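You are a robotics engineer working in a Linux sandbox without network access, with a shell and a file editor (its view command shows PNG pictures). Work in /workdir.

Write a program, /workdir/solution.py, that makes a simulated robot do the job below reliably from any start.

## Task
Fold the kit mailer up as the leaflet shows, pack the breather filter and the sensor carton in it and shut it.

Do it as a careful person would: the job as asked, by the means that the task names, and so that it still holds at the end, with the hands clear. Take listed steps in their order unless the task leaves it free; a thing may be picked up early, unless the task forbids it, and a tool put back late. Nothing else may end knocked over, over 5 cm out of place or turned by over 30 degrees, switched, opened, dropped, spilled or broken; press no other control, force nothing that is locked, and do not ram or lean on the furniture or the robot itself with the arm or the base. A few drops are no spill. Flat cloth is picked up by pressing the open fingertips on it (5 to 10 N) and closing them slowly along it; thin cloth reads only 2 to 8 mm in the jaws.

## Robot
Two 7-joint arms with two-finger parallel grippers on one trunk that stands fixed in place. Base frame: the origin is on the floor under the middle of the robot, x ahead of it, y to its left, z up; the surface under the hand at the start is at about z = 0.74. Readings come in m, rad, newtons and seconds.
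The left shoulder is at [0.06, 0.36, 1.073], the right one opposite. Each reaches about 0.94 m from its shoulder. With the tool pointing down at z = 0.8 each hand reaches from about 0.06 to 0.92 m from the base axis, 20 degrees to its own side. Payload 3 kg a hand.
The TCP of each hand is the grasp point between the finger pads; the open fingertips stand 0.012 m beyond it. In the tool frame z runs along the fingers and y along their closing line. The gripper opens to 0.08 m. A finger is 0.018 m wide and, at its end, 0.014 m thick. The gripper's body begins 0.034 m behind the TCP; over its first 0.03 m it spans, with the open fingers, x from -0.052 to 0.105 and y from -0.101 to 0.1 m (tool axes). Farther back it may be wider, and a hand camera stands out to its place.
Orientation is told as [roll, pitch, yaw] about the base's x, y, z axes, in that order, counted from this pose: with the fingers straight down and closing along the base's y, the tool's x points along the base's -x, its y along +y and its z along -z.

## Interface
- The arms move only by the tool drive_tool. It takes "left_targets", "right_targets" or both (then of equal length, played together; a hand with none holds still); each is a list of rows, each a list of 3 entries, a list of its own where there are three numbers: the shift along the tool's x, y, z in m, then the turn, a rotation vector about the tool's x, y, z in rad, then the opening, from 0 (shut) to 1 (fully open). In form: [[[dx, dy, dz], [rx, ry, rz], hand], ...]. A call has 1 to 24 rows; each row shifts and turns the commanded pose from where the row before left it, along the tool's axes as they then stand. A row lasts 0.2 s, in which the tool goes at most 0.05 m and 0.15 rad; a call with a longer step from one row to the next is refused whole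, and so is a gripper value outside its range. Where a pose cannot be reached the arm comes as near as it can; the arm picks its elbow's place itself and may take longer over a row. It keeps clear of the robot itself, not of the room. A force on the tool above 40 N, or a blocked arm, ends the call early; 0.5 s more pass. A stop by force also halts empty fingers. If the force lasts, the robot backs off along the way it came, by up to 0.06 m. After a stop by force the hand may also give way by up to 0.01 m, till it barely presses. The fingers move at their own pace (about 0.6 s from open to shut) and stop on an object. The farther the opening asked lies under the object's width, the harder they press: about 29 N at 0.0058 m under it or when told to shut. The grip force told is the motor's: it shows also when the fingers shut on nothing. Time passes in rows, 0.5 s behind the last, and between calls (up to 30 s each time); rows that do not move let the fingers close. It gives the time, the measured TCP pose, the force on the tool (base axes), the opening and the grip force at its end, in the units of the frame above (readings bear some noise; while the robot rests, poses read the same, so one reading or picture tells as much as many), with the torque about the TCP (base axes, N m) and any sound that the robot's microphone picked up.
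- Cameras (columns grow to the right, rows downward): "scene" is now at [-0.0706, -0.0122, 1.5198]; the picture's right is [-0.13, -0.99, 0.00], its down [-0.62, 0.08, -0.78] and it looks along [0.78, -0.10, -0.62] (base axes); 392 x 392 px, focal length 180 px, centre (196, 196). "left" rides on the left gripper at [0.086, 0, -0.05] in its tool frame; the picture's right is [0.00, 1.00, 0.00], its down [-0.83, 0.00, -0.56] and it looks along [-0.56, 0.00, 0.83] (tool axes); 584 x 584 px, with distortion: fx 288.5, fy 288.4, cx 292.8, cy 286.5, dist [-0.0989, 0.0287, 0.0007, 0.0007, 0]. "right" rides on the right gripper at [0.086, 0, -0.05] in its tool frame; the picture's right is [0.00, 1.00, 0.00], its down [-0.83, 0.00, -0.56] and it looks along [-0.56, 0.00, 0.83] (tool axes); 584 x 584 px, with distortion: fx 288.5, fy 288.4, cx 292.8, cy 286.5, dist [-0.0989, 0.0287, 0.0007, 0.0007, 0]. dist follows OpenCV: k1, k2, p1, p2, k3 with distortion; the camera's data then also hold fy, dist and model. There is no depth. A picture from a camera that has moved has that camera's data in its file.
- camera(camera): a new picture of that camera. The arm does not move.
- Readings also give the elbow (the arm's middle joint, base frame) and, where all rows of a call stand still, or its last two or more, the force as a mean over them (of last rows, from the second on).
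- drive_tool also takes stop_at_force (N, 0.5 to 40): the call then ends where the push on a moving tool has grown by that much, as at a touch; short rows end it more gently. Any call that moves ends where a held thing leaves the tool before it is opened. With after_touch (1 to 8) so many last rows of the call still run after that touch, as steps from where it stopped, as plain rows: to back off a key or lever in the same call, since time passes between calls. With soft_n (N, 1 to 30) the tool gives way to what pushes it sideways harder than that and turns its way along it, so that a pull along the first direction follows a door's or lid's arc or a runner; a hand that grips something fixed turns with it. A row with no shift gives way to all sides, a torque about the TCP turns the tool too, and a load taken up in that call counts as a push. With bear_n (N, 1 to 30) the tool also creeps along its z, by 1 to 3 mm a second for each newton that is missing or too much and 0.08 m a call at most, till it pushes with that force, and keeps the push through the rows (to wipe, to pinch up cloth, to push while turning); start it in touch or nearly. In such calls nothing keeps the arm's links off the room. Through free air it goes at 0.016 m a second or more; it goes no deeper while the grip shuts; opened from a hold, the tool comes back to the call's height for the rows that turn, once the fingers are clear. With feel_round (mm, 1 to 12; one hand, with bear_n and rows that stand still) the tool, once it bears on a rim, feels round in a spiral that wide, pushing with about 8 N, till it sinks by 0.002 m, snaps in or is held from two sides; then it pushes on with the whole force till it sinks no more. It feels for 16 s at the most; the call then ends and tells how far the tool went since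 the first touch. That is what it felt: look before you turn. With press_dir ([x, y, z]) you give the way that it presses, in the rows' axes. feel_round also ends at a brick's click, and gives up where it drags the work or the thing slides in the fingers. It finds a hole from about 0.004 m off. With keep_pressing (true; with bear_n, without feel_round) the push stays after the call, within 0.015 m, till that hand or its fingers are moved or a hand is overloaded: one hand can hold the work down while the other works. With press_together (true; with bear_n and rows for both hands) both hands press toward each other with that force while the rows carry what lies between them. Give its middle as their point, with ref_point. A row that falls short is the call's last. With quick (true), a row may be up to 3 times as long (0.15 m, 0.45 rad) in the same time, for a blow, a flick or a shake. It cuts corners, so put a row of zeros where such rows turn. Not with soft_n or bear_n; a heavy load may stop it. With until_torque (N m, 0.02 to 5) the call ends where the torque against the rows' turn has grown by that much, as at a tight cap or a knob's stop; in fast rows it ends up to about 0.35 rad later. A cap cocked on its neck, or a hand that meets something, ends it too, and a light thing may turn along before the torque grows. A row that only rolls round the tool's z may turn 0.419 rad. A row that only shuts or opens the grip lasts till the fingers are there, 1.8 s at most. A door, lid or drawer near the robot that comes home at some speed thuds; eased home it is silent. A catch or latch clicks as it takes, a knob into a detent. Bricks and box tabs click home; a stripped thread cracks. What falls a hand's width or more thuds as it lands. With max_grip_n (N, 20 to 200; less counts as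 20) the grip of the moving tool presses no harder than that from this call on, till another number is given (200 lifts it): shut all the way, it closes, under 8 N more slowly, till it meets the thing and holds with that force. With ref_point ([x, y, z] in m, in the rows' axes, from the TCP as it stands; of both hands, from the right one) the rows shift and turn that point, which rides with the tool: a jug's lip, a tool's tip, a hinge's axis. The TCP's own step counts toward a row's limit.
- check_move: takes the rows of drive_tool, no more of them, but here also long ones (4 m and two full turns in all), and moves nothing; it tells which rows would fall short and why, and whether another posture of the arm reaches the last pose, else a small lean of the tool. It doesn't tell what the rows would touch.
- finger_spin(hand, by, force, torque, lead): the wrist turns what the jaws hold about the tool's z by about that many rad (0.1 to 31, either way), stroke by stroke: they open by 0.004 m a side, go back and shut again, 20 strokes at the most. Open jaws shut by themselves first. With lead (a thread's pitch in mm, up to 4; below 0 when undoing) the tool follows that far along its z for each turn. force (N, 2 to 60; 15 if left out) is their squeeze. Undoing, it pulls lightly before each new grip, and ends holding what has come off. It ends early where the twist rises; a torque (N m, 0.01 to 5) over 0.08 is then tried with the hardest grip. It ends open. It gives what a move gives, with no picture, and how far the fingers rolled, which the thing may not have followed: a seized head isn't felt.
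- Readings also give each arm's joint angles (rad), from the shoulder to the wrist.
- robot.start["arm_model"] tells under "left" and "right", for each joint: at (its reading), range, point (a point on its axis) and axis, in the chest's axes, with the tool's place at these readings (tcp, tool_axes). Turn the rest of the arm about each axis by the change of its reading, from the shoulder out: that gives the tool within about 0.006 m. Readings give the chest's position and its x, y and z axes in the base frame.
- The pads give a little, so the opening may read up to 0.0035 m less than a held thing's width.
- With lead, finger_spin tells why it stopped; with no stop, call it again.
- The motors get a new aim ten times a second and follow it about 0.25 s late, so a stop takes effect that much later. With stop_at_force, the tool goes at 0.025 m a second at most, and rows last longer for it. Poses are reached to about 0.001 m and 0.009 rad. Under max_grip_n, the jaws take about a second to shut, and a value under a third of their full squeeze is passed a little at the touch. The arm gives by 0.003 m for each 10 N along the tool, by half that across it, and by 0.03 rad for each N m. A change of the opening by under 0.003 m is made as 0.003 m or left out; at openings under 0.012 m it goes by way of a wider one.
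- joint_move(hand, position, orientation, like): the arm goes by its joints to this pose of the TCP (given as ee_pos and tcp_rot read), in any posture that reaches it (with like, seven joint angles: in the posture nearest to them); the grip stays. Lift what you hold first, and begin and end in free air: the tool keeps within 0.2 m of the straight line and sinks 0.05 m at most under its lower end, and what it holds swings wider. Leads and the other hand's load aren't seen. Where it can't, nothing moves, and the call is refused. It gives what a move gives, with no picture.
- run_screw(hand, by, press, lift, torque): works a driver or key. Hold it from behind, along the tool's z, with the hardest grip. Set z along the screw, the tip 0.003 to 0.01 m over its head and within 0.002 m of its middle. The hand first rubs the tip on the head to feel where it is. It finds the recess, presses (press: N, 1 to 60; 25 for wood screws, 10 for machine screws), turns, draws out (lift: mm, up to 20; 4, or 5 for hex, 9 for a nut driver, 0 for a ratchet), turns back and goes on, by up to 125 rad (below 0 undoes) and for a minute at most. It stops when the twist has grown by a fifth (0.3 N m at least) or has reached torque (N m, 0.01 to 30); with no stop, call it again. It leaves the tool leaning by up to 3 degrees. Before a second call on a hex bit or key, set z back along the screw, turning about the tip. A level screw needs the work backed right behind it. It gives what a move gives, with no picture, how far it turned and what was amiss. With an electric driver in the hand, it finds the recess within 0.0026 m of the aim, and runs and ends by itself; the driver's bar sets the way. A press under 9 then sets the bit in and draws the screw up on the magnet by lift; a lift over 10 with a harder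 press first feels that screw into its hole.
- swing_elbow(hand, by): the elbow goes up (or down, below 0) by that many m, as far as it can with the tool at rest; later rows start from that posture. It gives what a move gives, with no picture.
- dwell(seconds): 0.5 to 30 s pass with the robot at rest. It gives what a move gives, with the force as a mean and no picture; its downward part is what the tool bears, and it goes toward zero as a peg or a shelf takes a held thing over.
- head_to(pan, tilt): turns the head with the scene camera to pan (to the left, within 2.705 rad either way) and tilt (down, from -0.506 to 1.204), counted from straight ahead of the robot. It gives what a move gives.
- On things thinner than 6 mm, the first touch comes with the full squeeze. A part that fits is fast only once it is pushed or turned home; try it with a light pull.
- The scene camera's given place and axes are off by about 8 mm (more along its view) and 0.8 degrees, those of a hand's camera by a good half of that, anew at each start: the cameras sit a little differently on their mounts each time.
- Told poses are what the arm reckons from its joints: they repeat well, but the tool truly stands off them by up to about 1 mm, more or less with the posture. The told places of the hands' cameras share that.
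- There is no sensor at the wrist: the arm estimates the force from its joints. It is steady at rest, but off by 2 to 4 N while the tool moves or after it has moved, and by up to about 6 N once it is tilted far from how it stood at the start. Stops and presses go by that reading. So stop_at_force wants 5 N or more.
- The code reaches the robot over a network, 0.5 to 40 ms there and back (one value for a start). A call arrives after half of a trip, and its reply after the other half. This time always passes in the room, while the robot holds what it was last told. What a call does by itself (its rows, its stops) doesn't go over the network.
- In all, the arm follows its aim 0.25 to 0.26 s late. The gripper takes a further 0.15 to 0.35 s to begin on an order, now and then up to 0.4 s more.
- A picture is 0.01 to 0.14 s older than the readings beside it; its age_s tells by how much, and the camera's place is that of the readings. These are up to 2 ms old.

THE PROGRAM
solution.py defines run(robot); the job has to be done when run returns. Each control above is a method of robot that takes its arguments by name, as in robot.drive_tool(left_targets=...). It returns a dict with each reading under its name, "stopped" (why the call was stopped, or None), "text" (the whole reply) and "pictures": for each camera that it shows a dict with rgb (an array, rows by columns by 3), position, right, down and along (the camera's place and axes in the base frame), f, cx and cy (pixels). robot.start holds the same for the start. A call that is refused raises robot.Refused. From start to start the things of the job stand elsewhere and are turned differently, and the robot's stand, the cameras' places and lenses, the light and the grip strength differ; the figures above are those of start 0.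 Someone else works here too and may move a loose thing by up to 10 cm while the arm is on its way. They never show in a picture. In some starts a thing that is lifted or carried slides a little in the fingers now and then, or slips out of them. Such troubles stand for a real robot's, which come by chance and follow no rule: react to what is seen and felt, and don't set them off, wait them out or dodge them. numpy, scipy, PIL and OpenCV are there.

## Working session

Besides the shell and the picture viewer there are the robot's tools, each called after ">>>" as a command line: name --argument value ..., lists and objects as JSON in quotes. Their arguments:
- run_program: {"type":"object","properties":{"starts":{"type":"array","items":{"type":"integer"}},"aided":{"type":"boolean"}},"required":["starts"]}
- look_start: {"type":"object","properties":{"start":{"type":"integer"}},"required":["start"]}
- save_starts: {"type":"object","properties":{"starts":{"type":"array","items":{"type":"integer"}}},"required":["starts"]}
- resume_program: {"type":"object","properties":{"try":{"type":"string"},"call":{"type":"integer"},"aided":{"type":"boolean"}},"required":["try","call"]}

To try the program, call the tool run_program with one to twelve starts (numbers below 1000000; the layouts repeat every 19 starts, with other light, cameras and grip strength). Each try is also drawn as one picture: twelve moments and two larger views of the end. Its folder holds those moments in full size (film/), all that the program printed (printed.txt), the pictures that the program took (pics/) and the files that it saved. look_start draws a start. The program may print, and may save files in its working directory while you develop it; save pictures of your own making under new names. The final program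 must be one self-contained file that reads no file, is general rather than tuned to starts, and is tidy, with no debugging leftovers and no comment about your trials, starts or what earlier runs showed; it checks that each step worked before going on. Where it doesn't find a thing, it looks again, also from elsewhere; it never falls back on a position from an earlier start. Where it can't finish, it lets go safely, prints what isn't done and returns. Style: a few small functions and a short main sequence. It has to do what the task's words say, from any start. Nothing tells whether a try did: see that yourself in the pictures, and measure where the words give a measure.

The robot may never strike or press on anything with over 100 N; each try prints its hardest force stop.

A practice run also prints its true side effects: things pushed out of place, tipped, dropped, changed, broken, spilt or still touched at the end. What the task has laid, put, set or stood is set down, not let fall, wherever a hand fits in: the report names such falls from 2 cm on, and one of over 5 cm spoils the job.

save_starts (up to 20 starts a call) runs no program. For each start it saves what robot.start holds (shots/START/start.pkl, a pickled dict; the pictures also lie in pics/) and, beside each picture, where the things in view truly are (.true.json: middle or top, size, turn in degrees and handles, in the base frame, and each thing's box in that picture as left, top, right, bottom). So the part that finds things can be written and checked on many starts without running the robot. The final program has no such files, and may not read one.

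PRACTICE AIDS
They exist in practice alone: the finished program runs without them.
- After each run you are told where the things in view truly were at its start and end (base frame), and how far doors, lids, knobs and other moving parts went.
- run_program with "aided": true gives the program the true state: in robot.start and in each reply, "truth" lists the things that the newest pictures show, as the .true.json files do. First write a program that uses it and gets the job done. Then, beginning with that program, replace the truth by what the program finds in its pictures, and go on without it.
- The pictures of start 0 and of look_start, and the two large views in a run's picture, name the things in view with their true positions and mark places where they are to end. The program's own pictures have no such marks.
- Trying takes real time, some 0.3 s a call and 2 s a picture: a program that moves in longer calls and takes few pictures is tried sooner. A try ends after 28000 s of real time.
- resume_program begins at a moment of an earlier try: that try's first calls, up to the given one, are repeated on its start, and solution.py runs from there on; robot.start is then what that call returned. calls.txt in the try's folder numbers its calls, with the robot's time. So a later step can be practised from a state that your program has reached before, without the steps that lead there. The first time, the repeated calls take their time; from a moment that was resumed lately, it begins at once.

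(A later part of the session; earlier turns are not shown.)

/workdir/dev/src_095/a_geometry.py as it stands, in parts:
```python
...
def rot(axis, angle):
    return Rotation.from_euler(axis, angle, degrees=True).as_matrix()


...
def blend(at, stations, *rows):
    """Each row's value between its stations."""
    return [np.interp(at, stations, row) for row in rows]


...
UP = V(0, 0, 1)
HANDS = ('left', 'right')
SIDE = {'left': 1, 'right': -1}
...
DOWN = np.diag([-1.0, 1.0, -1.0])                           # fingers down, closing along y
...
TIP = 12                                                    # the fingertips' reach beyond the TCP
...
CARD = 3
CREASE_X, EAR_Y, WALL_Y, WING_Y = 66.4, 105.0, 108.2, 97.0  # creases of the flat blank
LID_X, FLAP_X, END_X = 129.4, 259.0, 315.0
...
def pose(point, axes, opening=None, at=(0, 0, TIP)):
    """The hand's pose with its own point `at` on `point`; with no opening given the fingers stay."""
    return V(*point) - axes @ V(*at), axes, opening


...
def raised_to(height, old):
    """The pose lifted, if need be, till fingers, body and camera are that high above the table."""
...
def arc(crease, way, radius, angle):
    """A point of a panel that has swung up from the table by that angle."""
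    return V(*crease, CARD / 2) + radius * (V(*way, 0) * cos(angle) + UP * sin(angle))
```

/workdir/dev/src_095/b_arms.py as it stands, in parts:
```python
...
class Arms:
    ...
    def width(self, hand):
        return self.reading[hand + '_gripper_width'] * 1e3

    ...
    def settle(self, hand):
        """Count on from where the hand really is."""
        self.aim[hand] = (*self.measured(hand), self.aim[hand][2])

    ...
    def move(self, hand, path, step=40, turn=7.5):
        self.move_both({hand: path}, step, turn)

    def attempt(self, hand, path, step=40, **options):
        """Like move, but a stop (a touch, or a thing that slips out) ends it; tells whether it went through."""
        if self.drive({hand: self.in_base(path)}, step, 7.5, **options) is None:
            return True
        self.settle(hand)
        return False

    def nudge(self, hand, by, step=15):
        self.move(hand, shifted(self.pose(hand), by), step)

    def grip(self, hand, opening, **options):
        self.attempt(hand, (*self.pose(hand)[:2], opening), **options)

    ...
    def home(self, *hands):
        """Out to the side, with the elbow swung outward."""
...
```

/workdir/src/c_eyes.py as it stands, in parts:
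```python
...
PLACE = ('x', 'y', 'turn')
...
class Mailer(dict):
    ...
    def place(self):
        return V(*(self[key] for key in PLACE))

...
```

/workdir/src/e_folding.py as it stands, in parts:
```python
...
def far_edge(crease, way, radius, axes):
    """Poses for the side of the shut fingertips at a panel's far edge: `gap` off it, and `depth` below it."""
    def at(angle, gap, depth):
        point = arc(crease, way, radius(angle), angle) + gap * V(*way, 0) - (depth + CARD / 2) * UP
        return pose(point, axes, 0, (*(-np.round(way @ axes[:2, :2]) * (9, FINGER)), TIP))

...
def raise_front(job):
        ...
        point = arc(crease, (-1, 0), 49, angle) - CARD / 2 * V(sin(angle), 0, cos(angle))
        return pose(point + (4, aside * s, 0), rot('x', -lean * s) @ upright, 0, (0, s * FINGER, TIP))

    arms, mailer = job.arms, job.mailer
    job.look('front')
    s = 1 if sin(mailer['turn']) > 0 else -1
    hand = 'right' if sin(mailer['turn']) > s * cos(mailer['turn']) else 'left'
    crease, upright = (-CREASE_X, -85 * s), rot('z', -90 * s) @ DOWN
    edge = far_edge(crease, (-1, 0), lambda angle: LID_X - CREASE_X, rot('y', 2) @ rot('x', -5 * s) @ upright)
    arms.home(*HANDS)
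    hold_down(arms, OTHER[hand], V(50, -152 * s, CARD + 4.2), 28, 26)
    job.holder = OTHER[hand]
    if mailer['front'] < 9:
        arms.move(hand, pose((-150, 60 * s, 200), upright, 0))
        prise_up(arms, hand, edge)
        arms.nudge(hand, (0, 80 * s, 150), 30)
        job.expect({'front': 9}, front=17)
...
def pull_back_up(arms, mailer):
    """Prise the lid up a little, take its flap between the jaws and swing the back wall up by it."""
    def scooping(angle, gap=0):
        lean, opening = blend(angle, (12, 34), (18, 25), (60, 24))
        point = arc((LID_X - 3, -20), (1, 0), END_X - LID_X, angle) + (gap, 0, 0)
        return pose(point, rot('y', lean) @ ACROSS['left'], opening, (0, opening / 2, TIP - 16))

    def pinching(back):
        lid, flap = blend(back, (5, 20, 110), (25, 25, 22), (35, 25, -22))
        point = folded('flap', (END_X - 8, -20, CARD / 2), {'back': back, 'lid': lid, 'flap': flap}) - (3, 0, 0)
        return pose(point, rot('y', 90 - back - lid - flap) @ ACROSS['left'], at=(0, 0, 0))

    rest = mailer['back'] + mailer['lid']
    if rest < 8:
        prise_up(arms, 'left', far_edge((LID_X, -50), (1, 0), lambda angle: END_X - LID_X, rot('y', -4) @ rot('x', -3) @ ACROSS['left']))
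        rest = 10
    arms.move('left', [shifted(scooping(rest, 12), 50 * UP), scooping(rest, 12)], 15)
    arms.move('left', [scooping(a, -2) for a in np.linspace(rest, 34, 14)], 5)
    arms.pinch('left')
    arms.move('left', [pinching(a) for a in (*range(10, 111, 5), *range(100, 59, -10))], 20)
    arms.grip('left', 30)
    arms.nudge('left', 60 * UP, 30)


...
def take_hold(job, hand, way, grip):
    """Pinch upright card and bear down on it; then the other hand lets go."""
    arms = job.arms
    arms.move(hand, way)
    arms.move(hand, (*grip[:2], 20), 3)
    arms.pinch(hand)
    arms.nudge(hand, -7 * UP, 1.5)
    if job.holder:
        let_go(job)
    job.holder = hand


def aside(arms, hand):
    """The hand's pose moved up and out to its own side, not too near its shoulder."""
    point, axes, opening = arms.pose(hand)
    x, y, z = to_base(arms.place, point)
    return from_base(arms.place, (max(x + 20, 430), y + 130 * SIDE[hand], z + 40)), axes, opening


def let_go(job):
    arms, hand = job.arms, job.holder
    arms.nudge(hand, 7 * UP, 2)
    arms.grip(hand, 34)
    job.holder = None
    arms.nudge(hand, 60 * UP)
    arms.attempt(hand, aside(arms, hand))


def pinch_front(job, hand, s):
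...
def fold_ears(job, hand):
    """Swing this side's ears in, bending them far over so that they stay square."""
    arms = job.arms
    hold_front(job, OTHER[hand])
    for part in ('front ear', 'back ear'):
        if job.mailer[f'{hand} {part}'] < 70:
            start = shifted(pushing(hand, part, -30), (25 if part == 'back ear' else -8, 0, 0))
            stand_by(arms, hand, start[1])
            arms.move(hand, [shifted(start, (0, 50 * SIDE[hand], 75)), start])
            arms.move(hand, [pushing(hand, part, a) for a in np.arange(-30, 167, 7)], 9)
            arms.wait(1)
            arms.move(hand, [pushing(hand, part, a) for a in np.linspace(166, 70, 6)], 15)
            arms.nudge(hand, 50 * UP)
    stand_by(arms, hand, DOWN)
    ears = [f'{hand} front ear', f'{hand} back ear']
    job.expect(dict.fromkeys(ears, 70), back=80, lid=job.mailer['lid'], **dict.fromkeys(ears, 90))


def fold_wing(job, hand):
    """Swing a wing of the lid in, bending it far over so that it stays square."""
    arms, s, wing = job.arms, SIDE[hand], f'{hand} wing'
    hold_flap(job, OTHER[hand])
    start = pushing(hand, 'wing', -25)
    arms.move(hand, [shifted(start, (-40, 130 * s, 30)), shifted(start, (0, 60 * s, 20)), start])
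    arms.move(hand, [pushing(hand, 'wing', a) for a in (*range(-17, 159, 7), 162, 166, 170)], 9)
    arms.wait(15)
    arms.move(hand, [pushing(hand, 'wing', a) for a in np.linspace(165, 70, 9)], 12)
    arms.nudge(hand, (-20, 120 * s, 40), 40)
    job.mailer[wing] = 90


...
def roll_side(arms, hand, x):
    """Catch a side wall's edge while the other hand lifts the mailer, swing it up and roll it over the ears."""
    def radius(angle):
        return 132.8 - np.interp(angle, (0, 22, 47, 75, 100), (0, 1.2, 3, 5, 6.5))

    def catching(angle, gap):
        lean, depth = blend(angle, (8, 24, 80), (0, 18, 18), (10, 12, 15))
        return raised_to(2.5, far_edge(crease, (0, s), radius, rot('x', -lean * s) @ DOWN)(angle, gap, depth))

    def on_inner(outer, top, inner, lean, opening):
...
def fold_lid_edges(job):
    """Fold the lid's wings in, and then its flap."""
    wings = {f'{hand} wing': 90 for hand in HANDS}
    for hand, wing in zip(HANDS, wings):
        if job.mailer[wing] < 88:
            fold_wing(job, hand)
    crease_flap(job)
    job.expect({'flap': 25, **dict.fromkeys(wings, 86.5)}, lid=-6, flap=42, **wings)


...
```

```bash
cd /workdir && python3 - <<'E'
s=open('src/e_folding.py').read()
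def rep(a,b):
    global s
    assert s.count(a)==1,(a,s.count(a)); s=s.replace(a,b)
rep("for a in (*range(-17, 159, 7), 162, 166, 170)], 9)","for a in range(-17, 152, 7)], 9)")
rep("np.linspace(165, 70, 9)], 12)","np.linspace(145, 70, 9)], 12)")
rep("    job.mailer[wing] = 90\n","    job.mailer[wing] = 93\n")
rep("{f'{hand} wing': 90 for hand in HANDS}","{f'{hand} wing': 93 for hand in HANDS}")
rep("if job.mailer[wing] < 88:","if job.mailer[wing] < 89:")
rep("dict.fromkeys(wings, 86.5)","dict.fromkeys(wings, 87.5)")
rep("""    arms.attempt(hand, aside(arms, hand))
""","""    arms.attempt(hand, aside(arms, hand))
    arms.home(hand)
""")
rep("""        let_go(job)
    job.arms.home(*HANDS)
""","""        let_go(job)
    job.arms.home(*HANDS)
""")
rep("""    def radius(angle):
        return 132.8 - np.interp(angle, (0, 22, 47, 75, 100), (0, 1.2, 3, 5, 6.5))

    def catching(angle, gap):
        lean, depth = blend(angle, (8, 24, 80), (0, 18, 18), (10, 12, 15))
        return raised_to(2.5, far_edge(crease, (0, s), radius, rot('x', -lean * s) @ DOWN)(angle, gap, depth))
""","""    def catching(angle, gap):
        lean, depth = blend(angle, (8, 24, 45, 80), (0, 18, 30, 18), (10, 14, 12, 11))
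        return raised_to(2.5, far_edge(crease, (0, s), 132.8, rot('x', -lean * s) @ DOWN)(angle, gap, depth))
""")
rep("point = arc(crease, way, radius(angle), angle)","point = arc(crease, way, radius, angle)")
rep("lambda angle: LID_X - CREASE_X","LID_X - CREASE_X")
rep("lambda angle: END_X - LID_X","END_X - LID_X")
rep("""            arms.nudge(hand, 50 * UP)
    stand_by""","""            arms.nudge(hand, 50 * UP)
            job.mailer[f'{hand} {part}'] = 90
    stand_by""")
open('src/e_folding.py','w').write(s)
E
cat > dev/x.py <<'E'
def seat_only(job, hand, clicks):
    arms = job.arms
    job.mailer.update(zip(PLACE, (511.8, 12.9, 0.9))); arms.place = job.mailer.place(); arms.settle(hand); arms.aim[hand] = (*arms.aim[hand][:2], 16)
    def at(height, opening, lean=0, twist=0):
        axes = rot('x', lean * s) @ rot('y', twist) @ DOWN
        return pose((x, 104.7 * s, height + 9), axes, opening, (0, 0, TIP - 9))
    s, x = SIDE[hand], -35
    for lean in (8, 12, 16, 16):
        arms.move(hand, [at(25, 0, -3), at(29, 0, -3)], 0.6)
        if abs(arms.width(hand) - 3 * CARD) < 2:
            arms.move(hand, [at(25, 0, 0), at(23, 0, lean)], 1, 1.5)
            arms.grip(hand, 16)
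        if arms.clicks >= clicks: break
    arms.move(hand, [at(25, 26), at(10, 26)], 1)
    arms.move(hand, at(24, 40), 3)
STEPS = STEPS[:8] + (('side', seat_only, 'right', 2),) + STEPS[9:]
E
./mk2 from=112_start17:8 v=side extra=dev/x.py last=9
```

```text
resume at call 222
```

>>> resume_program --try "112_start17" --call 246 --aided true

```text
start 17: the program ran to its end; ended at 547 s after 5 calls; force stops 0; side effects: sk box front is still touched; picture: runs/118_start17/film.png
truly, at the start (base frame, m): kit mailer middle [0.47, -0.099, 0.741], turned 35.0 degrees; breather filter middle [0.738, 0.15, 0.76], turned -76.0 degrees; kit mailer inside top [0.467, -0.095, 0.743], turned 35.0 degrees; sensor carton middle [0.493, -0.381, 0.754], turned 135.0 degrees; kit mailer right inner wall middle [0.641, 0.021, 0.741], turned to 0.0 degrees (shut 90.0, open 0.0); kit mailer right back ear middle [0.525, 0.058, 0.741], turned to 0.0 degrees (shut 90.0, open 0.0); kit mailer right lid wing middle [0.457, 0.131, 0.741], turned to 0.0 degrees (shut 90.0, open 0.0); kit mailer right wall top middle [0.613, 0.001, 0.741], turned to 0.0 degrees (shut 90.0, open 0.0); kit mailer left front ear middle [0.414, -0.255, 0.741], turned to -0.0 degrees (shut 90.0, open 0.0); kit mailer right outer wall middle [0.584, -0.019, 0.741], turned to 0.0 degrees (shut 90.0, open 0.0); kit mailer front wall middle [0.525, -0.179, 0.741], turned to 0.0 degrees (shut 90.0, open 0.0); label roll middle [0.93, 0.31, 0.77], turned -90.0 degrees; kit mailer left outer wall middle [0.355, -0.179, 0.741], turned to 0.0 degrees (shut 90.0, open 0.0); kit mailer left wall top middle [0.326, -0.198, 0.741], turned to 0.0 degrees (shut 90.0, open 0.0); kit mailer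 right front ear middle [0.635, -0.101, 0.741], turned to -0.0 degrees (shut 90.0, open 0.0); kit mailer left inner wall middle [0.298, -0.218, 0.741], turned to 0.0 degrees (shut 90.0, open 0.0)
truly, at the end (base frame, m): kit mailer middle [0.513, 0.014, 0.742], turned -90.0 degrees; breather filter middle [0.59, 0.43, 0.76], turned -76.0 degrees; kit mailer inside top [0.517, 0.014, 0.743], turned -90.0 degrees; sensor carton middle [0.592, -0.428, 0.754], turned 180.0 degrees; kit mailer right front ear middle [0.476, -0.092, 0.772], turned to 89.6 degrees (shut 90.0, open 0.0); kit mailer right outer wall middle [0.513, -0.095, 0.773], turned to 89.6 degrees (shut 90.0, open 0.0); kit mailer right inner wall middle [0.513, -0.088, 0.774], turned to 89.9 degrees (shut 90.0, open 0.0); kit mailer right wall top middle [0.513, -0.092, 0.805], turned to 89.4 degrees (shut 90.0, open 0.0); kit mailer front wall middle [0.446, 0.013, 0.773], turned to 89.6 degrees (shut 90.0, open 0.0); kit mailer right back ear middle [0.551, -0.091, 0.773], turned to 89.6 degrees (shut 90.0, open 0.0); kit mailer left outer wall middle [0.512, 0.154, 0.742], turned to 0.2 degrees (shut 90.0, open 0.0); kit mailer right lid wing middle [0.587, -0.107, 0.871], turned to -1.3 degrees (shut 90.0, open 0.0); kit mailer back wall middle [0.58, 0.014, 0.773], turned to 87.9 degrees (shut 90.0, open 0.0); kit mailer left inner wall middle [0.512, 0.223, 0.742], turned to 0.0 degrees (shut 90.0, open 0.0); kit mailer lid middle [0.586, 0.014, 0.869], turned to -1.7 degrees (shut 90.0, open 0.0); kit mailer tuck flap middle [0.591, 0.014, 0.962], turned to 1.2 degrees (shut 90.0, open 0.0)
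truly, parts that move: kit mailer right inner wall turns from 90 (shut) to 0 (open) degrees: 0 at the start, 0 to 109.3 on the way, 89.9 at the end; kit mailer right back ear turns from 90 (shut) to 0 (open) degrees: 0 at the start, -39.6 to 156.7 on the way, 89.6 at the end; kit mailer right lid wing turns from 90 (shut) to 0 (open) degrees: 0 at the start, -1.3 to 0.8 on the way, -1.3 at the end; kit mailer right wall top turns from 90 (shut) to 0 (open) degrees: 0 at the start, -0.3 to 89.4 on the way, 89.4 at the end; kit mailer left front ear turns from 90 (shut) to 0 (open) degrees: -0 at the start, -41.1 to 165 on the way, 90 at the end; kit mailer right outer wall turns from 90 (shut) to 0 (open) degrees: 0 at the start, -7.4 to 90.4 on the way, 89.6 at the end; kit mailer front wall turns from 90 (shut) to 0 (open) degrees: 0 at the start, 0 to 151.9 on the way, 89.6 at the end; kit mailer left outer wall turns from 90 (shut) to 0 (open) degrees: 0 at the start, 0 to 0.2 on the way, 0.2 at the end
```

```bash
cd /workdir && ./lg 1 170 | head -60
```

```text
runs/118_start17
== 8 side call 222 t=535
  223 seat_only:1265 ri=106 rt=74 @[512.4  12.4   0.3] r[ -35. -104.   28.] F[ 1.  2. -1.] w10/36
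  224 ! seat_only:1267 heard: click, click
  224 seat_only:1267 ri=99 rt=81 r[ -34. -105.   26.] F[0. 1. 9.] w10/36
  225 seat_only:1268 back=88 r[ -34. -105.   25.] F[1. 1. 1.]
  226 seat_only:1270 ri=90 rt=89 r[ -34. -103.   20.] F[-5.  0. 26.]
  227 seat_only:1271 r[ -35. -105.   25.] F[1. 1. 1.]
== 9 lock the left side wall call 227 t=547
```

>>> resume_program --try "112_start17" --call 258 --aided true

```text
start 17: the program ran to its end; ended at 576 s after 5 calls; force stops 0; side effects: sk box front is still touched; picture: runs/119_start17/film.png
truly, at the start (base frame, m): kit mailer middle [0.47, -0.099, 0.741], turned 35.0 degrees; breather filter middle [0.738, 0.15, 0.76], turned -76.0 degrees; kit mailer inside top [0.467, -0.095, 0.743], turned 35.0 degrees; sensor carton middle [0.493, -0.381, 0.754], turned 135.0 degrees; kit mailer right inner wall middle [0.641, 0.021, 0.741], turned to 0.0 degrees (shut 90.0, open 0.0); kit mailer right back ear middle [0.525, 0.058, 0.741], turned to 0.0 degrees (shut 90.0, open 0.0); kit mailer right lid wing middle [0.457, 0.131, 0.741], turned to 0.0 degrees (shut 90.0, open 0.0); kit mailer right wall top middle [0.613, 0.001, 0.741], turned to 0.0 degrees (shut 90.0, open 0.0); kit mailer left front ear middle [0.414, -0.255, 0.741], turned to -0.0 degrees (shut 90.0, open 0.0); kit mailer right outer wall middle [0.584, -0.019, 0.741], turned to 0.0 degrees (shut 90.0, open 0.0); kit mailer front wall middle [0.525, -0.179, 0.741], turned to 0.0 degrees (shut 90.0, open 0.0); label roll middle [0.93, 0.31, 0.77], turned -90.0 degrees; kit mailer left outer wall middle [0.355, -0.179, 0.741], turned to 0.0 degrees (shut 90.0, open 0.0); kit mailer left wall top middle [0.326, -0.198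, 0.741], turned to 0.0 degrees (shut 90.0, open 0.0); kit mailer right front ear middle [0.635, -0.101, 0.741], turned to -0.0 degrees (shut 90.0, open 0.0); kit mailer left inner wall middle [0.298, -0.218, 0.741], turned to 0.0 degrees (shut 90.0, open 0.0)
truly, at the end (base frame, m): kit mailer middle [0.513, 0.014, 0.742], turned -90.0 degrees; kit mailer inside top [0.517, 0.014, 0.744], turned -90.0 degrees; sensor carton middle [0.592, -0.428, 0.754], turned 180.0 degrees; kit mailer right front ear middle [0.477, -0.091, 0.773], turned to 89.6 degrees (shut 90.0, open 0.0); kit mailer right outer wall middle [0.513, -0.094, 0.774], turned to 89.6 degrees (shut 90.0, open 0.0); kit mailer right inner wall middle [0.513, -0.087, 0.775], turned to 91.0 degrees (shut 90.0, open 0.0); kit mailer right wall top middle [0.513, -0.091, 0.806], turned to 88.4 degrees (shut 90.0, open 0.0); kit mailer left front ear middle [0.476, 0.119, 0.772], turned to 90.0 degrees (shut 90.0, open 0.0); kit mailer front wall middle [0.446, 0.014, 0.773], turned to 89.7 degrees (shut 90.0, open 0.0); kit mailer right back ear middle [0.551, -0.091, 0.774], turned to 89.6 degrees (shut 90.0, open 0.0); kit mailer left outer wall middle [0.512, 0.154, 0.742], turned to 0.8 degrees (shut 90.0, open 0.0); kit mailer left back ear middle [0.55, 0.122, 0.773], turned to 85.1 degrees (shut 90.0, open 0.0); kit mailer right lid wing middle [0.587, -0.106, 0.872], turned to -1.3 degrees (shut 90.0, open 0.0); kit mailer back wall middle [0.581, 0.014, 0.774], turned to 87.9 degrees (shut 90.0, open 0.0); kit mailer left inner wall middle [0.512, 0.223, 0.742], turned to 0.0 degrees (shut 90.0, open 0.0); kit mailer lid middle [0.586, 0.015, 0.87], turned to -1.8 degrees (shut 90.0, open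 0.0)
truly, parts that move: kit mailer right inner wall turns from 90 (shut) to 0 (open) degrees: 0 at the start, 0 to 114.2 on the way, 91 at the end; kit mailer right back ear turns from 90 (shut) to 0 (open) degrees: 0 at the start, 0 to 90 on the way, 89.6 at the end; kit mailer right lid wing turns from 90 (shut) to 0 (open) degrees: 0 at the start, -1.3 to 0 on the way, -1.3 at the end; kit mailer right wall top turns from 90 (shut) to 0 (open) degrees: 0 at the start, 0 to 89.2 on the way, 88.4 at the end; kit mailer left front ear turns from 90 (shut) to 0 (open) degrees: -0 at the start, -0 to 90.1 on the way, 90 at the end; kit mailer right outer wall turns from 90 (shut) to 0 (open) degrees: 0 at the start, 0 to 90.4 on the way, 89.6 at the end; kit mailer front wall turns from 90 (shut) to 0 (open) degrees: 0 at the start, 0 to 90.5 on the way, 89.7 at the end; kit mailer left outer wall turns from 90 (shut) to 0 (open) degrees: 0 at the start, 0 to 1 on the way, 0.8 at the end
```

```bash
cd /workdir && ./lg 1 170 | head -60
```

```text
runs/119_start17
== 8 side call 222 t=563
  223 seat_only:1265 ri=108 rt=72 @[512.2  11.8  -0. ] r[ -36. -105.   28.] F[ 1.  3. -1.] w10/36
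  224 ! seat_only:1267 heard: click, click
  224 seat_only:1267 ri=100 rt=80 r[ -34. -105.   25.] F[0. 2. 4.] w10/36
  225 seat_only:1268 r[ -34. -105.   25.] F[ 0. -1.  1.]
  226 seat_only:1270 ri=91 rt=89 @[512.6  14.    0.2] r[ -34. -104.   20.] F[-4.  0. 27.]
  227 seat_only:1271 r[ -35. -105.   24.] F[-0.  0.  2.]
== 9 lock the left side wall call 227 t=576
```

```bash
cd /workdir && for d in runs/09[4-9]* runs/10[0-5]* runs/112*; do grep -h "seat_tabs" $d/log.txt | grep -v "^ *[0-9]* ! seat_tabs.*held" | awk -v d=$d '{l=$0; gsub(/ +/," ",l); gsub(/seat_tabs:/,"",l); gsub(/@\[[^]]*\]/,"",l); print d, l}' | grep -E "(r|l)t=|click" | cut -c6-120; done | awk '{k=$1; if(k!=p){print "# " k; n=0}; p=k; $1=""; if(n++<9) print}' | cut -c1-100 | head -120
```

```text
# 096_start0
 205 961 ri=108 rt=70 r[ -35. -106. 27.] F[ 0. 1. -4.] w10/29
 206 ! 963 heard: click, click
 206 963 ri=101 rt=80 r[ -34. -107. 26.] F[-1. -3. 7.] w11/29
 208 966 ri=90 rt=90 r[ -34. -105. 20.] F[-6. 0. 16.]
 238 961 lt=70 li=108 l[-35. 105. 28.] F[-1. -2. -6.] w11/18
 239 ! 963 heard: click, click
 239 963 lt=80 li=100 l[-34. 106. 26.] F[-1. 3. 5.] w11/30
 241 966 lt=89 li=90 l[-35. 103. 20.] F[-4. -2. 13.]
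# 096_start10
 208 961 ri=106 rt=70 r[ -35. -105. 29.] F[ 2. 2. -3.] w11/24
 209 961 rt=75 r[ -35. -105. 29.] F[ 3. 1. -7.] w9/35
 210 ! 963 heard: click, click
 210 963 ri=99 rt=81 r[ -34. -106. 28.] F[ 0. -6. 8.] w11/35
 242 961 li=109 lt=71 l[-36. 105. 27.] F[-0. 2. -3.] w9/35
 243 ! 963 heard: click, click
 243 963 li=100 lt=80 l[-34. 106. 27.] F[-3. 9. 9.] w11/35
 245 966 li=89 lt=90 l[-35. 103. 20.] F[-6. -2. 17.]
# 096_start13
 205 961 ri=105 rt=70 r[ -36. -104. 28.] F[ 2. 5. -2.] w12/16
 207 ! 963 heard: click, click
 207 963 ri=100 rt=80 r[ -34. -105. 27.] F[1. 2. 7.] w11/25
 209 966 ri=93 rt=86 r[ -35. -104. 20.] F[-4. 0. 13.]
 238 961 li=92 lt=78 l[-35. 104. 29.] F[-0. -1. -2.] w15/19
 239 961 li=96 lt=75 l[-36. 104. 29.] F[ 0. 1. -2.] w14/16
 240 961 li=108 lt=70 l[-35. 105. 29.] F[ 1. 2. -3.] w10/25
 241 ! 963 heard: click, click
 241 963 li=101 lt=80 l[-35. 107. 28.] F[-4. 6. 11.] w11/25
# 096_start18
 206 961 ri=105 rt=70 r[ -35. -105. 29.] F[-2. 3. -1.] w12/26
 208 ! 963 heard: click, click
 208 963 ri=100 rt=81 r[ -34. -106. 28.] F[-3. -0. 8.] w10/32
 210 966 ri=94 rt=85 r[ -35. -104. 20.] F[-4. 1. 12.]
 240 961 li=96 lt=75 l[-34. 104. 28.] F[ 3. 0. -2.] w14/26
 241 961 li=101 lt=72 l[-35. 104. 28.] F[ 3. 1. -1.] w13/21
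 242 961 li=104 lt=76 l[-35. 106. 28.] F[ 4. 2. -5.] w10/32
 243 ! 963 heard: click, click
 243 963 li=100 lt=81 l[-34. 107. 27.] F[2. 5. 9.] w10/32
# 096_start8
 207 961 rt=72 ri=102 rfe=90 r[ -35. -105. 29.] F[ 1. -2. -4.] w13/29
 209 ! 963 heard: click, click
 209 963 rt=80 ri=101 r[ -34. -107. 27.] F[-1. -5. 5.] w11/37
 211 966 rt=85 ri=94 r[ -35. -104. 20.] F[-4. -1. 13.]
 240 961 li=108 lt=70 l[-35. 104. 28.] F[-1. -1. -6.] w10/34
 241 963 li=101 lt=79 l[-34. 106. 27.] F[-2. 3. 3.] w11/35
 243 961 li=111 lt=69 l[-35. 104. 28.] F[ 0. -0. -8.] w9/37
 244 ! 963 heard: click, click
 244 963 li=100 lt=80 l[-35. 106. 25.] F[0. 3. 1.] w11/37
# 105_start10
 218 ! 973 heard: click, click
 218 973 ri=99 rt=82 r[ -34. -106. 27.] F[-2. -2. 10.] w11/35
 220 976 ri=90 rt=89 r[ -35. -104. 20.] F[-8. -5. 26.]
 249 971 li=102 lt=78 l[-37. 106. 26.] F[ 1. -1. -1.] w9/35
 250 ! 973 heard: click, click
 250 973 li=97 lt=83 l[-36. 107. 26.] F[-4. 3. 9.] w11/35
 252 976 li=89 lt=90 l[-35. 105. 20.] F[-6. 3. 30.]
# 105_start18
 228 971 ri=101 rt=72 r[ -35. -104. 29.] F[-2. 3. -3.] w13/26
 230 971 ri=103 rt=77 r[ -35. -105. 29.] F[ 0. 3. -7.] w10/32
 231 ! 973 heard: click, click
 231 973 ri=100 rt=80 r[ -34. -106. 27.] F[-1. -4. 7.] w10/32
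 233 976 ri=90 rt=89 r[ -34. -104. 20.] F[-7. -2. 22.]
 262 971 li=110 lt=69 l[-33. 106. 26.] F[-1. -2. -3.] w10/32
 263 ! 973 heard: click, click
 263 973 li=96 lt=84 l[-33. 107. 24.] F[0. 0. 3.] w10/32
 265 976 li=89 lt=90 l[-33. 105. 20.] F[-8. 2. 28.]
# 105_start2
 216 971 ri=107 rt=70 r[ -36. -104. 27.] F[ 0. 3. -4.] w11/28
 217 973 ri=101 rt=79 r[ -35. -105. 26.] F[-5. -3. 10.] w10/39
 219 971 ri=108 rt=72 r[ -36. -104. 27.] F[ 0. 3. -5.] w10/39
 220 ! 973 heard: click, click
 220 973 ri=99 rt=81 r[ -34. -105. 26.] F[-3. -3. 5.] w10/39
 222 976 ri=90 rt=89 r[ -35. -104. 19.] F[-7. -5. 24.]
 251 971 li=107 lt=70 l[-37. 106. 28.] F[ 2. -2. -7.] w10/38
 252 ! 973 heard: click, click
 252 973 li=98 lt=82 l[-36. 107. 27.] F[-3. 5. 11.] w10/38
# 112_start1
 246 970 ri=109 rt=71 l[-69. 59. 43.] F[-1. 3. 20.] w3/38 r[ -36. -104. 28.] F[-1. 4. -4.] w9/38
 247 ! 972 heard: click, click
 247 972 ri=100 rt=80 r[ -36. -106. 27.] F[-6. -1. 13.] w10/38
 249 975 ri=90 rt=90 r[ -36. -104. 20.] F[-9. -4. 26.]
 278 970 lt=70 li=107 l[-35. 104. 28.] F[ 1. -3. -6.] w11/24
 279 ! 972 heard: click, click
 279 972 lt=80 li=100 l[-34. 106. 28.] F[-5. 5. 15.] w10/38
 281 975 lt=90 li=90 l[-34. 103. 20.] F[-5. 3. 26.]
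# 112_start17
 247 970 ri=114 rt=66 ro=90 r[ -36. -104. 26.] F[ 0. 9. -5.] w9/36
 248 972 ri=103 rt=77 r[ -34. -106. 24.] F[-1. 3. 6.] w10/36
 250 970 ri=115 rt=65 r[ -35. -105. 25.] F[ 1. 9. -6.] w9/36
 251 972 ri=105 rt=76 r[ -34. -106. 24.] F[-1. 5. 3.] w10/36
 253 970 ri=114 rt=66 r[ -36. -105. 25.] F[ 0. 6. -8.] w9/36
 254 972 ri=106 rt=74 r[ -35. -107. 23.] F[1. 3. 2.] w10/36
 256 970 ri=119 rt=60 r[ -35. -105. 26.] F[ 1. 11. -7.] w9/36
 257 972 ri=111 rt=69 r[ -34. -107. 24.] F[-0. 5. 2.] w10/37
 259 970 ri=116 rt=64 r[ -36. -105. 26.] F[-1. 8. -3.] w9/36
# 112_start3
 247 970 ri=113 rt=67 ro=90 r[ -36. -104. 26.] F[-1. 6. -6.] w9/37
 248 972 ri=103 rt=77 r[ -35. -105. 25.] F[-2. 0. 5.] w10/37
 250 970 ri=114 rt=66 r[ -36. -104. 27.] F[-1. 7. -8.] w9/37
 251 972 ri=104 rt=76 r[ -34. -106. 24.] F[-2. 2. 0.] w10/37
 253 970 ri=115 rt=65 r[ -37. -104. 27.] F[-2. 6. -9.] w9/36
 254 972 ri=109 rt=71 r[ -35. -106. 25.] F[-2. 1. 4.] w10/37
 256 970 ri=120 rt=59 r[ -36. -104. 27.] F[-1. 8. -9.] w9/37
 257 972 ri=113 rt=67 r[ -34. -106. 26.] F[-3. 3. 3.] w10/36
 259 970 ri=120 rt=59 r[ -36. -104. 28.] F[ -2. 6. -10.] w9/37
# 112_start4
 214 970 rt=76 ri=104 r[ -36. -104. 27.] F[-2. 4. 4.] w9/36
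 215 ! 972 heard: click, click
 215 972 rt=85 ri=95 r[ -35. -105. 26.] F[-4. -0. 12.] w10/36
 217 975 rt=90 ri=90 r[ -35. -104. 20.] F[-10. -4. 28.]
 247 970 li=109 lt=70 lfe=90 l[-35. 106. 29.] F[0. 4. 1.] w10/31
 248 ! 972 heard: click, click
 248 972 li=101 lt=80 l[-34. 108. 28.] F[-3. 6. 14.] w11/34
 250 975 li=89 lt=90 l[-34. 103. 20.] F[-5. -1. 24.]
# 112_start6
 266 970 rt=77 ri=104 r[ -37. -105. 27.] F[ 1. 6. -8.] w9/36
 267 ! 972 heard: click, click
 267 972 rt=87 ri=93 r[ -35. -106. 26.] F[-0. 2. 4.] w10/38
 269 975 rt=90 ri=90 r[ -35. -104. 20.] F[-7. -0. 23.]
 299 970 li=101 lt=72 l[-34. 104. 28.] F[ 0. 0. -3.] w13/24
```

```bash
cd /workdir; ls; wc -l src/*.py; cat mk2; cat dev/hook.py
```

```text
dev
lg
mk
mk2
pics
runs
shots
sm
solution.py
src
start0
  130 src/a_geometry.py
  125 src/b_arms.py
  195 src/c_eyes.py
  184 src/d_job.py
  433 src/e_folding.py
   60 src/f_main.py
 1127 total
#!/usr/bin/env python3
"""mk2 [final] [last=N] [retry] [from=RUN:step] [v=word,word]"""
import sys,glob,base64,pickle,ast
a=dict((x.split('=',1)+[True])[:2] for x in sys.argv[1:])
s=''.join(open(f).read() for f in sorted(glob.glob('/workdir/src/*.py')))
if 'final' not in a:
    state=None
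    if 'from' in a:
        r,k=a['from'].split(':'); raw=open(glob.glob(f'/workdir/runs/{r}*/state{k}.pkl')[0],'rb').read(); state=base64.b64encode(raw).decode(); print('resume at call',pickle.loads(raw)['n'])
    s+=open('/workdir/dev/hook.py').read()+f"STATE={state!r}\nLAST={int(a.get('last',99))}\nRETRY={'retry' in a}\nCHUNK={a.get('chunk','').split(',')!r}\nVERBOSE=lambda step: any(w in step for w in {str(a.get('v','#')).split(',')!r})\n"
    if 'extra' in a: s+=open(a['extra']).read()
ast.parse(s); open('/workdir/solution.py','w').write(s)


# ================================================================ dev hook
import pickle, base64, inspect, time
np.set_printoptions(suppress=True, precision=1)
def log(*a):
    with open('log.txt', 'a') as f: print(*a, file=f)
NAMES = {'front wall': 'front', 'back wall': 'back', 'lid': 'lid', 'tuck flap': 'flap'}
for _h in HANDS:
    NAMES.update({f'{_h} front ear': f'{_h} front ear', f'{_h} back ear': f'{_h} back ear', f'{_h} outer wall': f'{_h} outer', f'{_h} wall top': f'{_h} top', f'{_h} inner wall': f'{_h} inner', f'{_h} lid wing': f'{_h} wing'})
ab = lambda n: ''.join(w[0] for w in n.split()) if ' ' in n else n
class D: n = 0; A = {}; shown = {}; place = None; items = {}; pics = []; step = ''; told = V(0, 0, 0)
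def digest(reply):
    T = reply.get('truth') or []
    if isinstance(T, dict): T = T['things']
    T = {t['name']: t for t in T}
    D.A.update({NAMES[n[11:]]: t['now'] for n, t in T.items() if 'now' in t and n[11:] in NAMES})
    for k, n in (('filter', 'breather filter'), ('carton', 'sensor carton')):
        if n in T: D.items[k] = V(*(V(*T[n]['centre']) * 1e3 - TABLE * UP), T[n]['yaw'], T[n]['tilt'])
    if 'kit mailer' in T:
        m = T['kit mailer']; th = m['yaw'] + 90; L = [((0, 0), m['centre'][:2])]
        for n, t in T.items():
            k = {'left outer wall': (0, 108.2), 'right outer wall': (0, -108.2), 'back wall': (66.4, 0), 'front wall': (-66.4, 0)}.get(n[11:])
            if k: L.append((k, t['pivot'][:2]))
        A = np.array([a for a, _ in L], float); W = np.array([w for _, w in L]) * 1e3
        if len(L) > 2:
            a = A - A.mean(0); w = W - W.mean(0); th = bearing((a * w).sum(), (a[:, 0] * w[:, 1] - a[:, 1] * w[:, 0]).sum())
        D.place = V(*(W.mean(0) - rot('z', th)[:2, :2] @ A.mean(0)), th); D.tilt = m['tilt']
def dplace(a, b):
    d = a - b; d[2] = (d[2] + 180) % 360 - 180; return d
def caller():
    for f in inspect.stack()[2:]:
        if f.function not in ('move', 'move_both', 'drive', 'call', 'attempt', 'nudge', 'grip', 'pinch', 'wait', '_call', '_drive', '_chunked', '<listcomp>', '<dictcomp>', 'note'): return f'{f.function}:{f.lineno}'
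_call0 = Arms.call
def _call(self, control, **kw):
    r = _call0(self, control, **kw); D.n += 1; digest(r)
    notes = [re.sub(r'\(the readings.*|; the commanded pose is now.*', '', l) for l in r['text'].split('\n') if re.match('heard|stopped|.* hand out of', l)]
    if notes: log(f'  {D.n} !', caller(), *[n[:150] for n in notes])
    if control == 'camera': D.pics.append((kw['camera'], r['pictures'][kw['camera']]))
    return r
Arms.call = _call
def _samples(poly):
    c = np.array(poly, np.float32); lo, hi = c.min(0), c.max(0)
    pts = [(x, y) for x in np.arange(lo[0], hi[0], 10) for y in np.arange(lo[1], hi[1], 10) if cv2.pointPolygonTest(c, (float(x), float(y)), False) >= 0]
    for a, d in zip(c, np.roll(c, -1, 0)): pts += list(np.linspace(a, d, 2 + int(np.linalg.norm(d - a) / 5)))
    return np.c_[np.array(pts), np.full(len(pts), 1.5)]
SAMPLES = {n: _samples(v[3]) for n, v in PANELS.items()}
BOXES = {'body': ((0, 0, -73), (22, 102, 39)), 'link': ((0, 0, -160), (36, 36, 60)), 'cam': ((90, 0, -68), (17, 13, 17))}
_drive0 = Arms.drive
def _drive(self, paths, step, turn, **o):
    before = dict(self.aim); near = {}
    if D.place is not None and step > 14:
        names = list(SAMPLES); cloud = np.vstack([to_base(D.place, folded(n, SAMPLES[n], D.A)) for n in names]); owner = np.repeat(names, [len(SAMPLES[n]) for n in names])
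        for h, path in paths.items():
            p0, R0, g = before[h]
            for p, R, g1 in path:
                g = g if g1 is None else g1
                rv = Rotation.from_matrix(R0.T @ R).as_rotvec(); m = 1 + int(max(np.linalg.norm(p - p0) / 20, np.linalg.norm(rv) / .15))
                for f in np.arange(1, m + 1) / m:
                    q = (cloud - p0 - f * (p - p0)) @ (R0 @ Rotation.from_rotvec(rv * f).as_matrix())
                    for part, (c, e) in BOXES.items():
                        d = np.abs(q - c) - e; d = np.linalg.norm(np.maximum(d, 0), axis=1) + np.minimum(d.max(1), 0) - 1.5; i = d.argmin()
                        key = f'{h[0]}.{part}/{ab(owner[i])}'
                        if d[i] < near.get(key, 0): near[key] = d[i]
                p0, R0 = p, R
    out = _drive0(self, paths, step, turn, **o)
    ch = [f'{ab(n)}={a:.0f}' for n, a in D.A.items() if abs(a - D.shown.get(n, 0)) > 2.5]
    D.shown.update({n: a for n, a in D.A.items() if abs(a - D.shown.get(n, 0)) > 2.5})
    if D.place is not None and np.abs(dplace(D.place, D.told)).max() > 2:
        D.told = D.place; ch.append(f'@{D.place}' + (f' t{D.tilt}' if D.tilt > 1 else ''))
    F = [f'{h[0]}{from_base(self.place, self.measured(h)[0] + TIP * self.measured(h)[1][:, 2]).round()} F{self.force(h).round()}' + (f' w{self.width(h):.0f}/{self.reading[h + "_gripper_force"]:.0f}' if self.reading[h + '_gripper_force'] > 3 and self.width(h) > 1 else '') for h in HANDS if h in paths or np.linalg.norm(self.force(h)) > 20]
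    if ch or near or VERBOSE(D.step) or any(np.linalg.norm(self.force(h)) > 32 for h in HANDS):
        log(f'  {D.n}', caller(), *ch, *F, *[f'NEAR {k} {d:.0f}' for k, d in near.items()])
    return out
def _chunked(self, paths, step, turn, **o):
    n = len(next(iter(paths.values())))
    if not (CHUNK and caller().split(':')[0] in CHUNK and n > 3): return _drive(self, paths, step, turn, **o)
    for k in range(0, n, 2):
        out = _drive(self, {h: p[k:k + 2] for h, p in paths.items()}, step, turn, **o)
        if out is not None: return out + k
Arms.drive = _chunked
_look0 = Job.look
def _look(self, *creases, low=False, **expected):
    t = time.process_time(); before = dict(self.mailer)
    try: return _look0(self, *creases, low=low, **expected)
    finally:
        m = self.mailer; creases = (*creases, *expected)
        log(f'  {D.n} LOOK', m.place(), 'err', dplace(m.place(), D.place) if D.place is not None else '', *[f"{ab(c)}={m[c]:.0f}({D.A.get(c, np.nan):.0f})" for c in creases], f'n={D.inliers} {time.process_time() - t:.0f}s')
        pickle.dump(dict(before=before, after=dict(m), creases=creases, expected=expected, pics=D.pics[-3 + bool(self.holder):], A=dict(D.A), place=D.place, items=dict(D.items)), open(f'look{D.n:03d}.pkl', 'wb'))
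Job.look = _look
_locate0 = Mailer.locate
def _locate(self, *a, **k):
    D.inliers = _locate0(self, *a, **k); return D.inliers
Mailer.locate = _locate
_items0 = find_items
def find_items(mailer, view):
    r = _items0(mailer, view)
    log(f'  {D.n} items', *[f'{k} {v} ' + (f'err{v[:2] - D.items[k][:2]} {(v[2] - D.items[k][3] + 90) % 180 - 90:.0f} z{D.items[k][2]:.0f}' if k in D.items else '') for k, v in r.items()])
    pickle.dump(dict(mailer=dict(mailer), pic=[p for p in D.pics[-6:] if np.allclose(V(*p[1]['position']) * 1e3, view.position)][-1], items=dict(D.items)), open(f'item{D.n:03d}_{view.camera}_{int(view.position[0])}.pkl', 'wb'))
    return r
_withdraw0 = withdraw
def withdraw(job):
    log(f'  {D.n} WITHDRAW')
    if not RETRY and D.step != 'end':
        job.view('scene'); raise SystemExit
    _withdraw0(job)
def print(*a, file=None, _p=print):
    if file is None: log('PRINT', *a)
    _p(*a, file=file)
def run(robot):
    job = Job(robot); first = 0; digest(robot.start)
    if STATE:
        S = pickle.loads(base64.b64decode(STATE)); first = S['first']; D.n = S['n']; D.A = {**S['A'], **D.A}; D.shown = dict(D.A)
        job.mailer.update(S['mailer']); job.items, job.edge, job.holder = S['items'], S['edge'], S['holder']; job.arms.aim, job.arms.place, job.arms.clicks = S['aim'], S['place'], S.get('clicks', 0)
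    try:
        for number in range(first, len(STEPS)):
            D.step = STEPS[number][0]
            log(f'== {number} {D.step} call {D.n} t={job.arms.reading["clock"]:.0f}', *([f'edge {job.edge} err', dplace(job.mailer.place(), D.place) if D.place is not None else job.mailer.place()] if number == 1 else []))
            pickle.dump(dict(first=number, n=D.n, A=D.A, mailer=dict(job.mailer), items=job.items, edge=job.edge, holder=job.holder, clicks=job.arms.clicks, aim=job.arms.aim, place=job.arms.place), open(f'state{number}.pkl', 'wb'))
            if number == LAST: return
            if not perform(job, *STEPS[number]): log('GAVE UP'); return
        D.step = 'end'; withdraw(job); job.view('scene')
        log('DONE', job.arms.reading['clock'], {ab(k): round(v) for k, v in D.A.items()}, D.items)
    except SystemExit: pass
```

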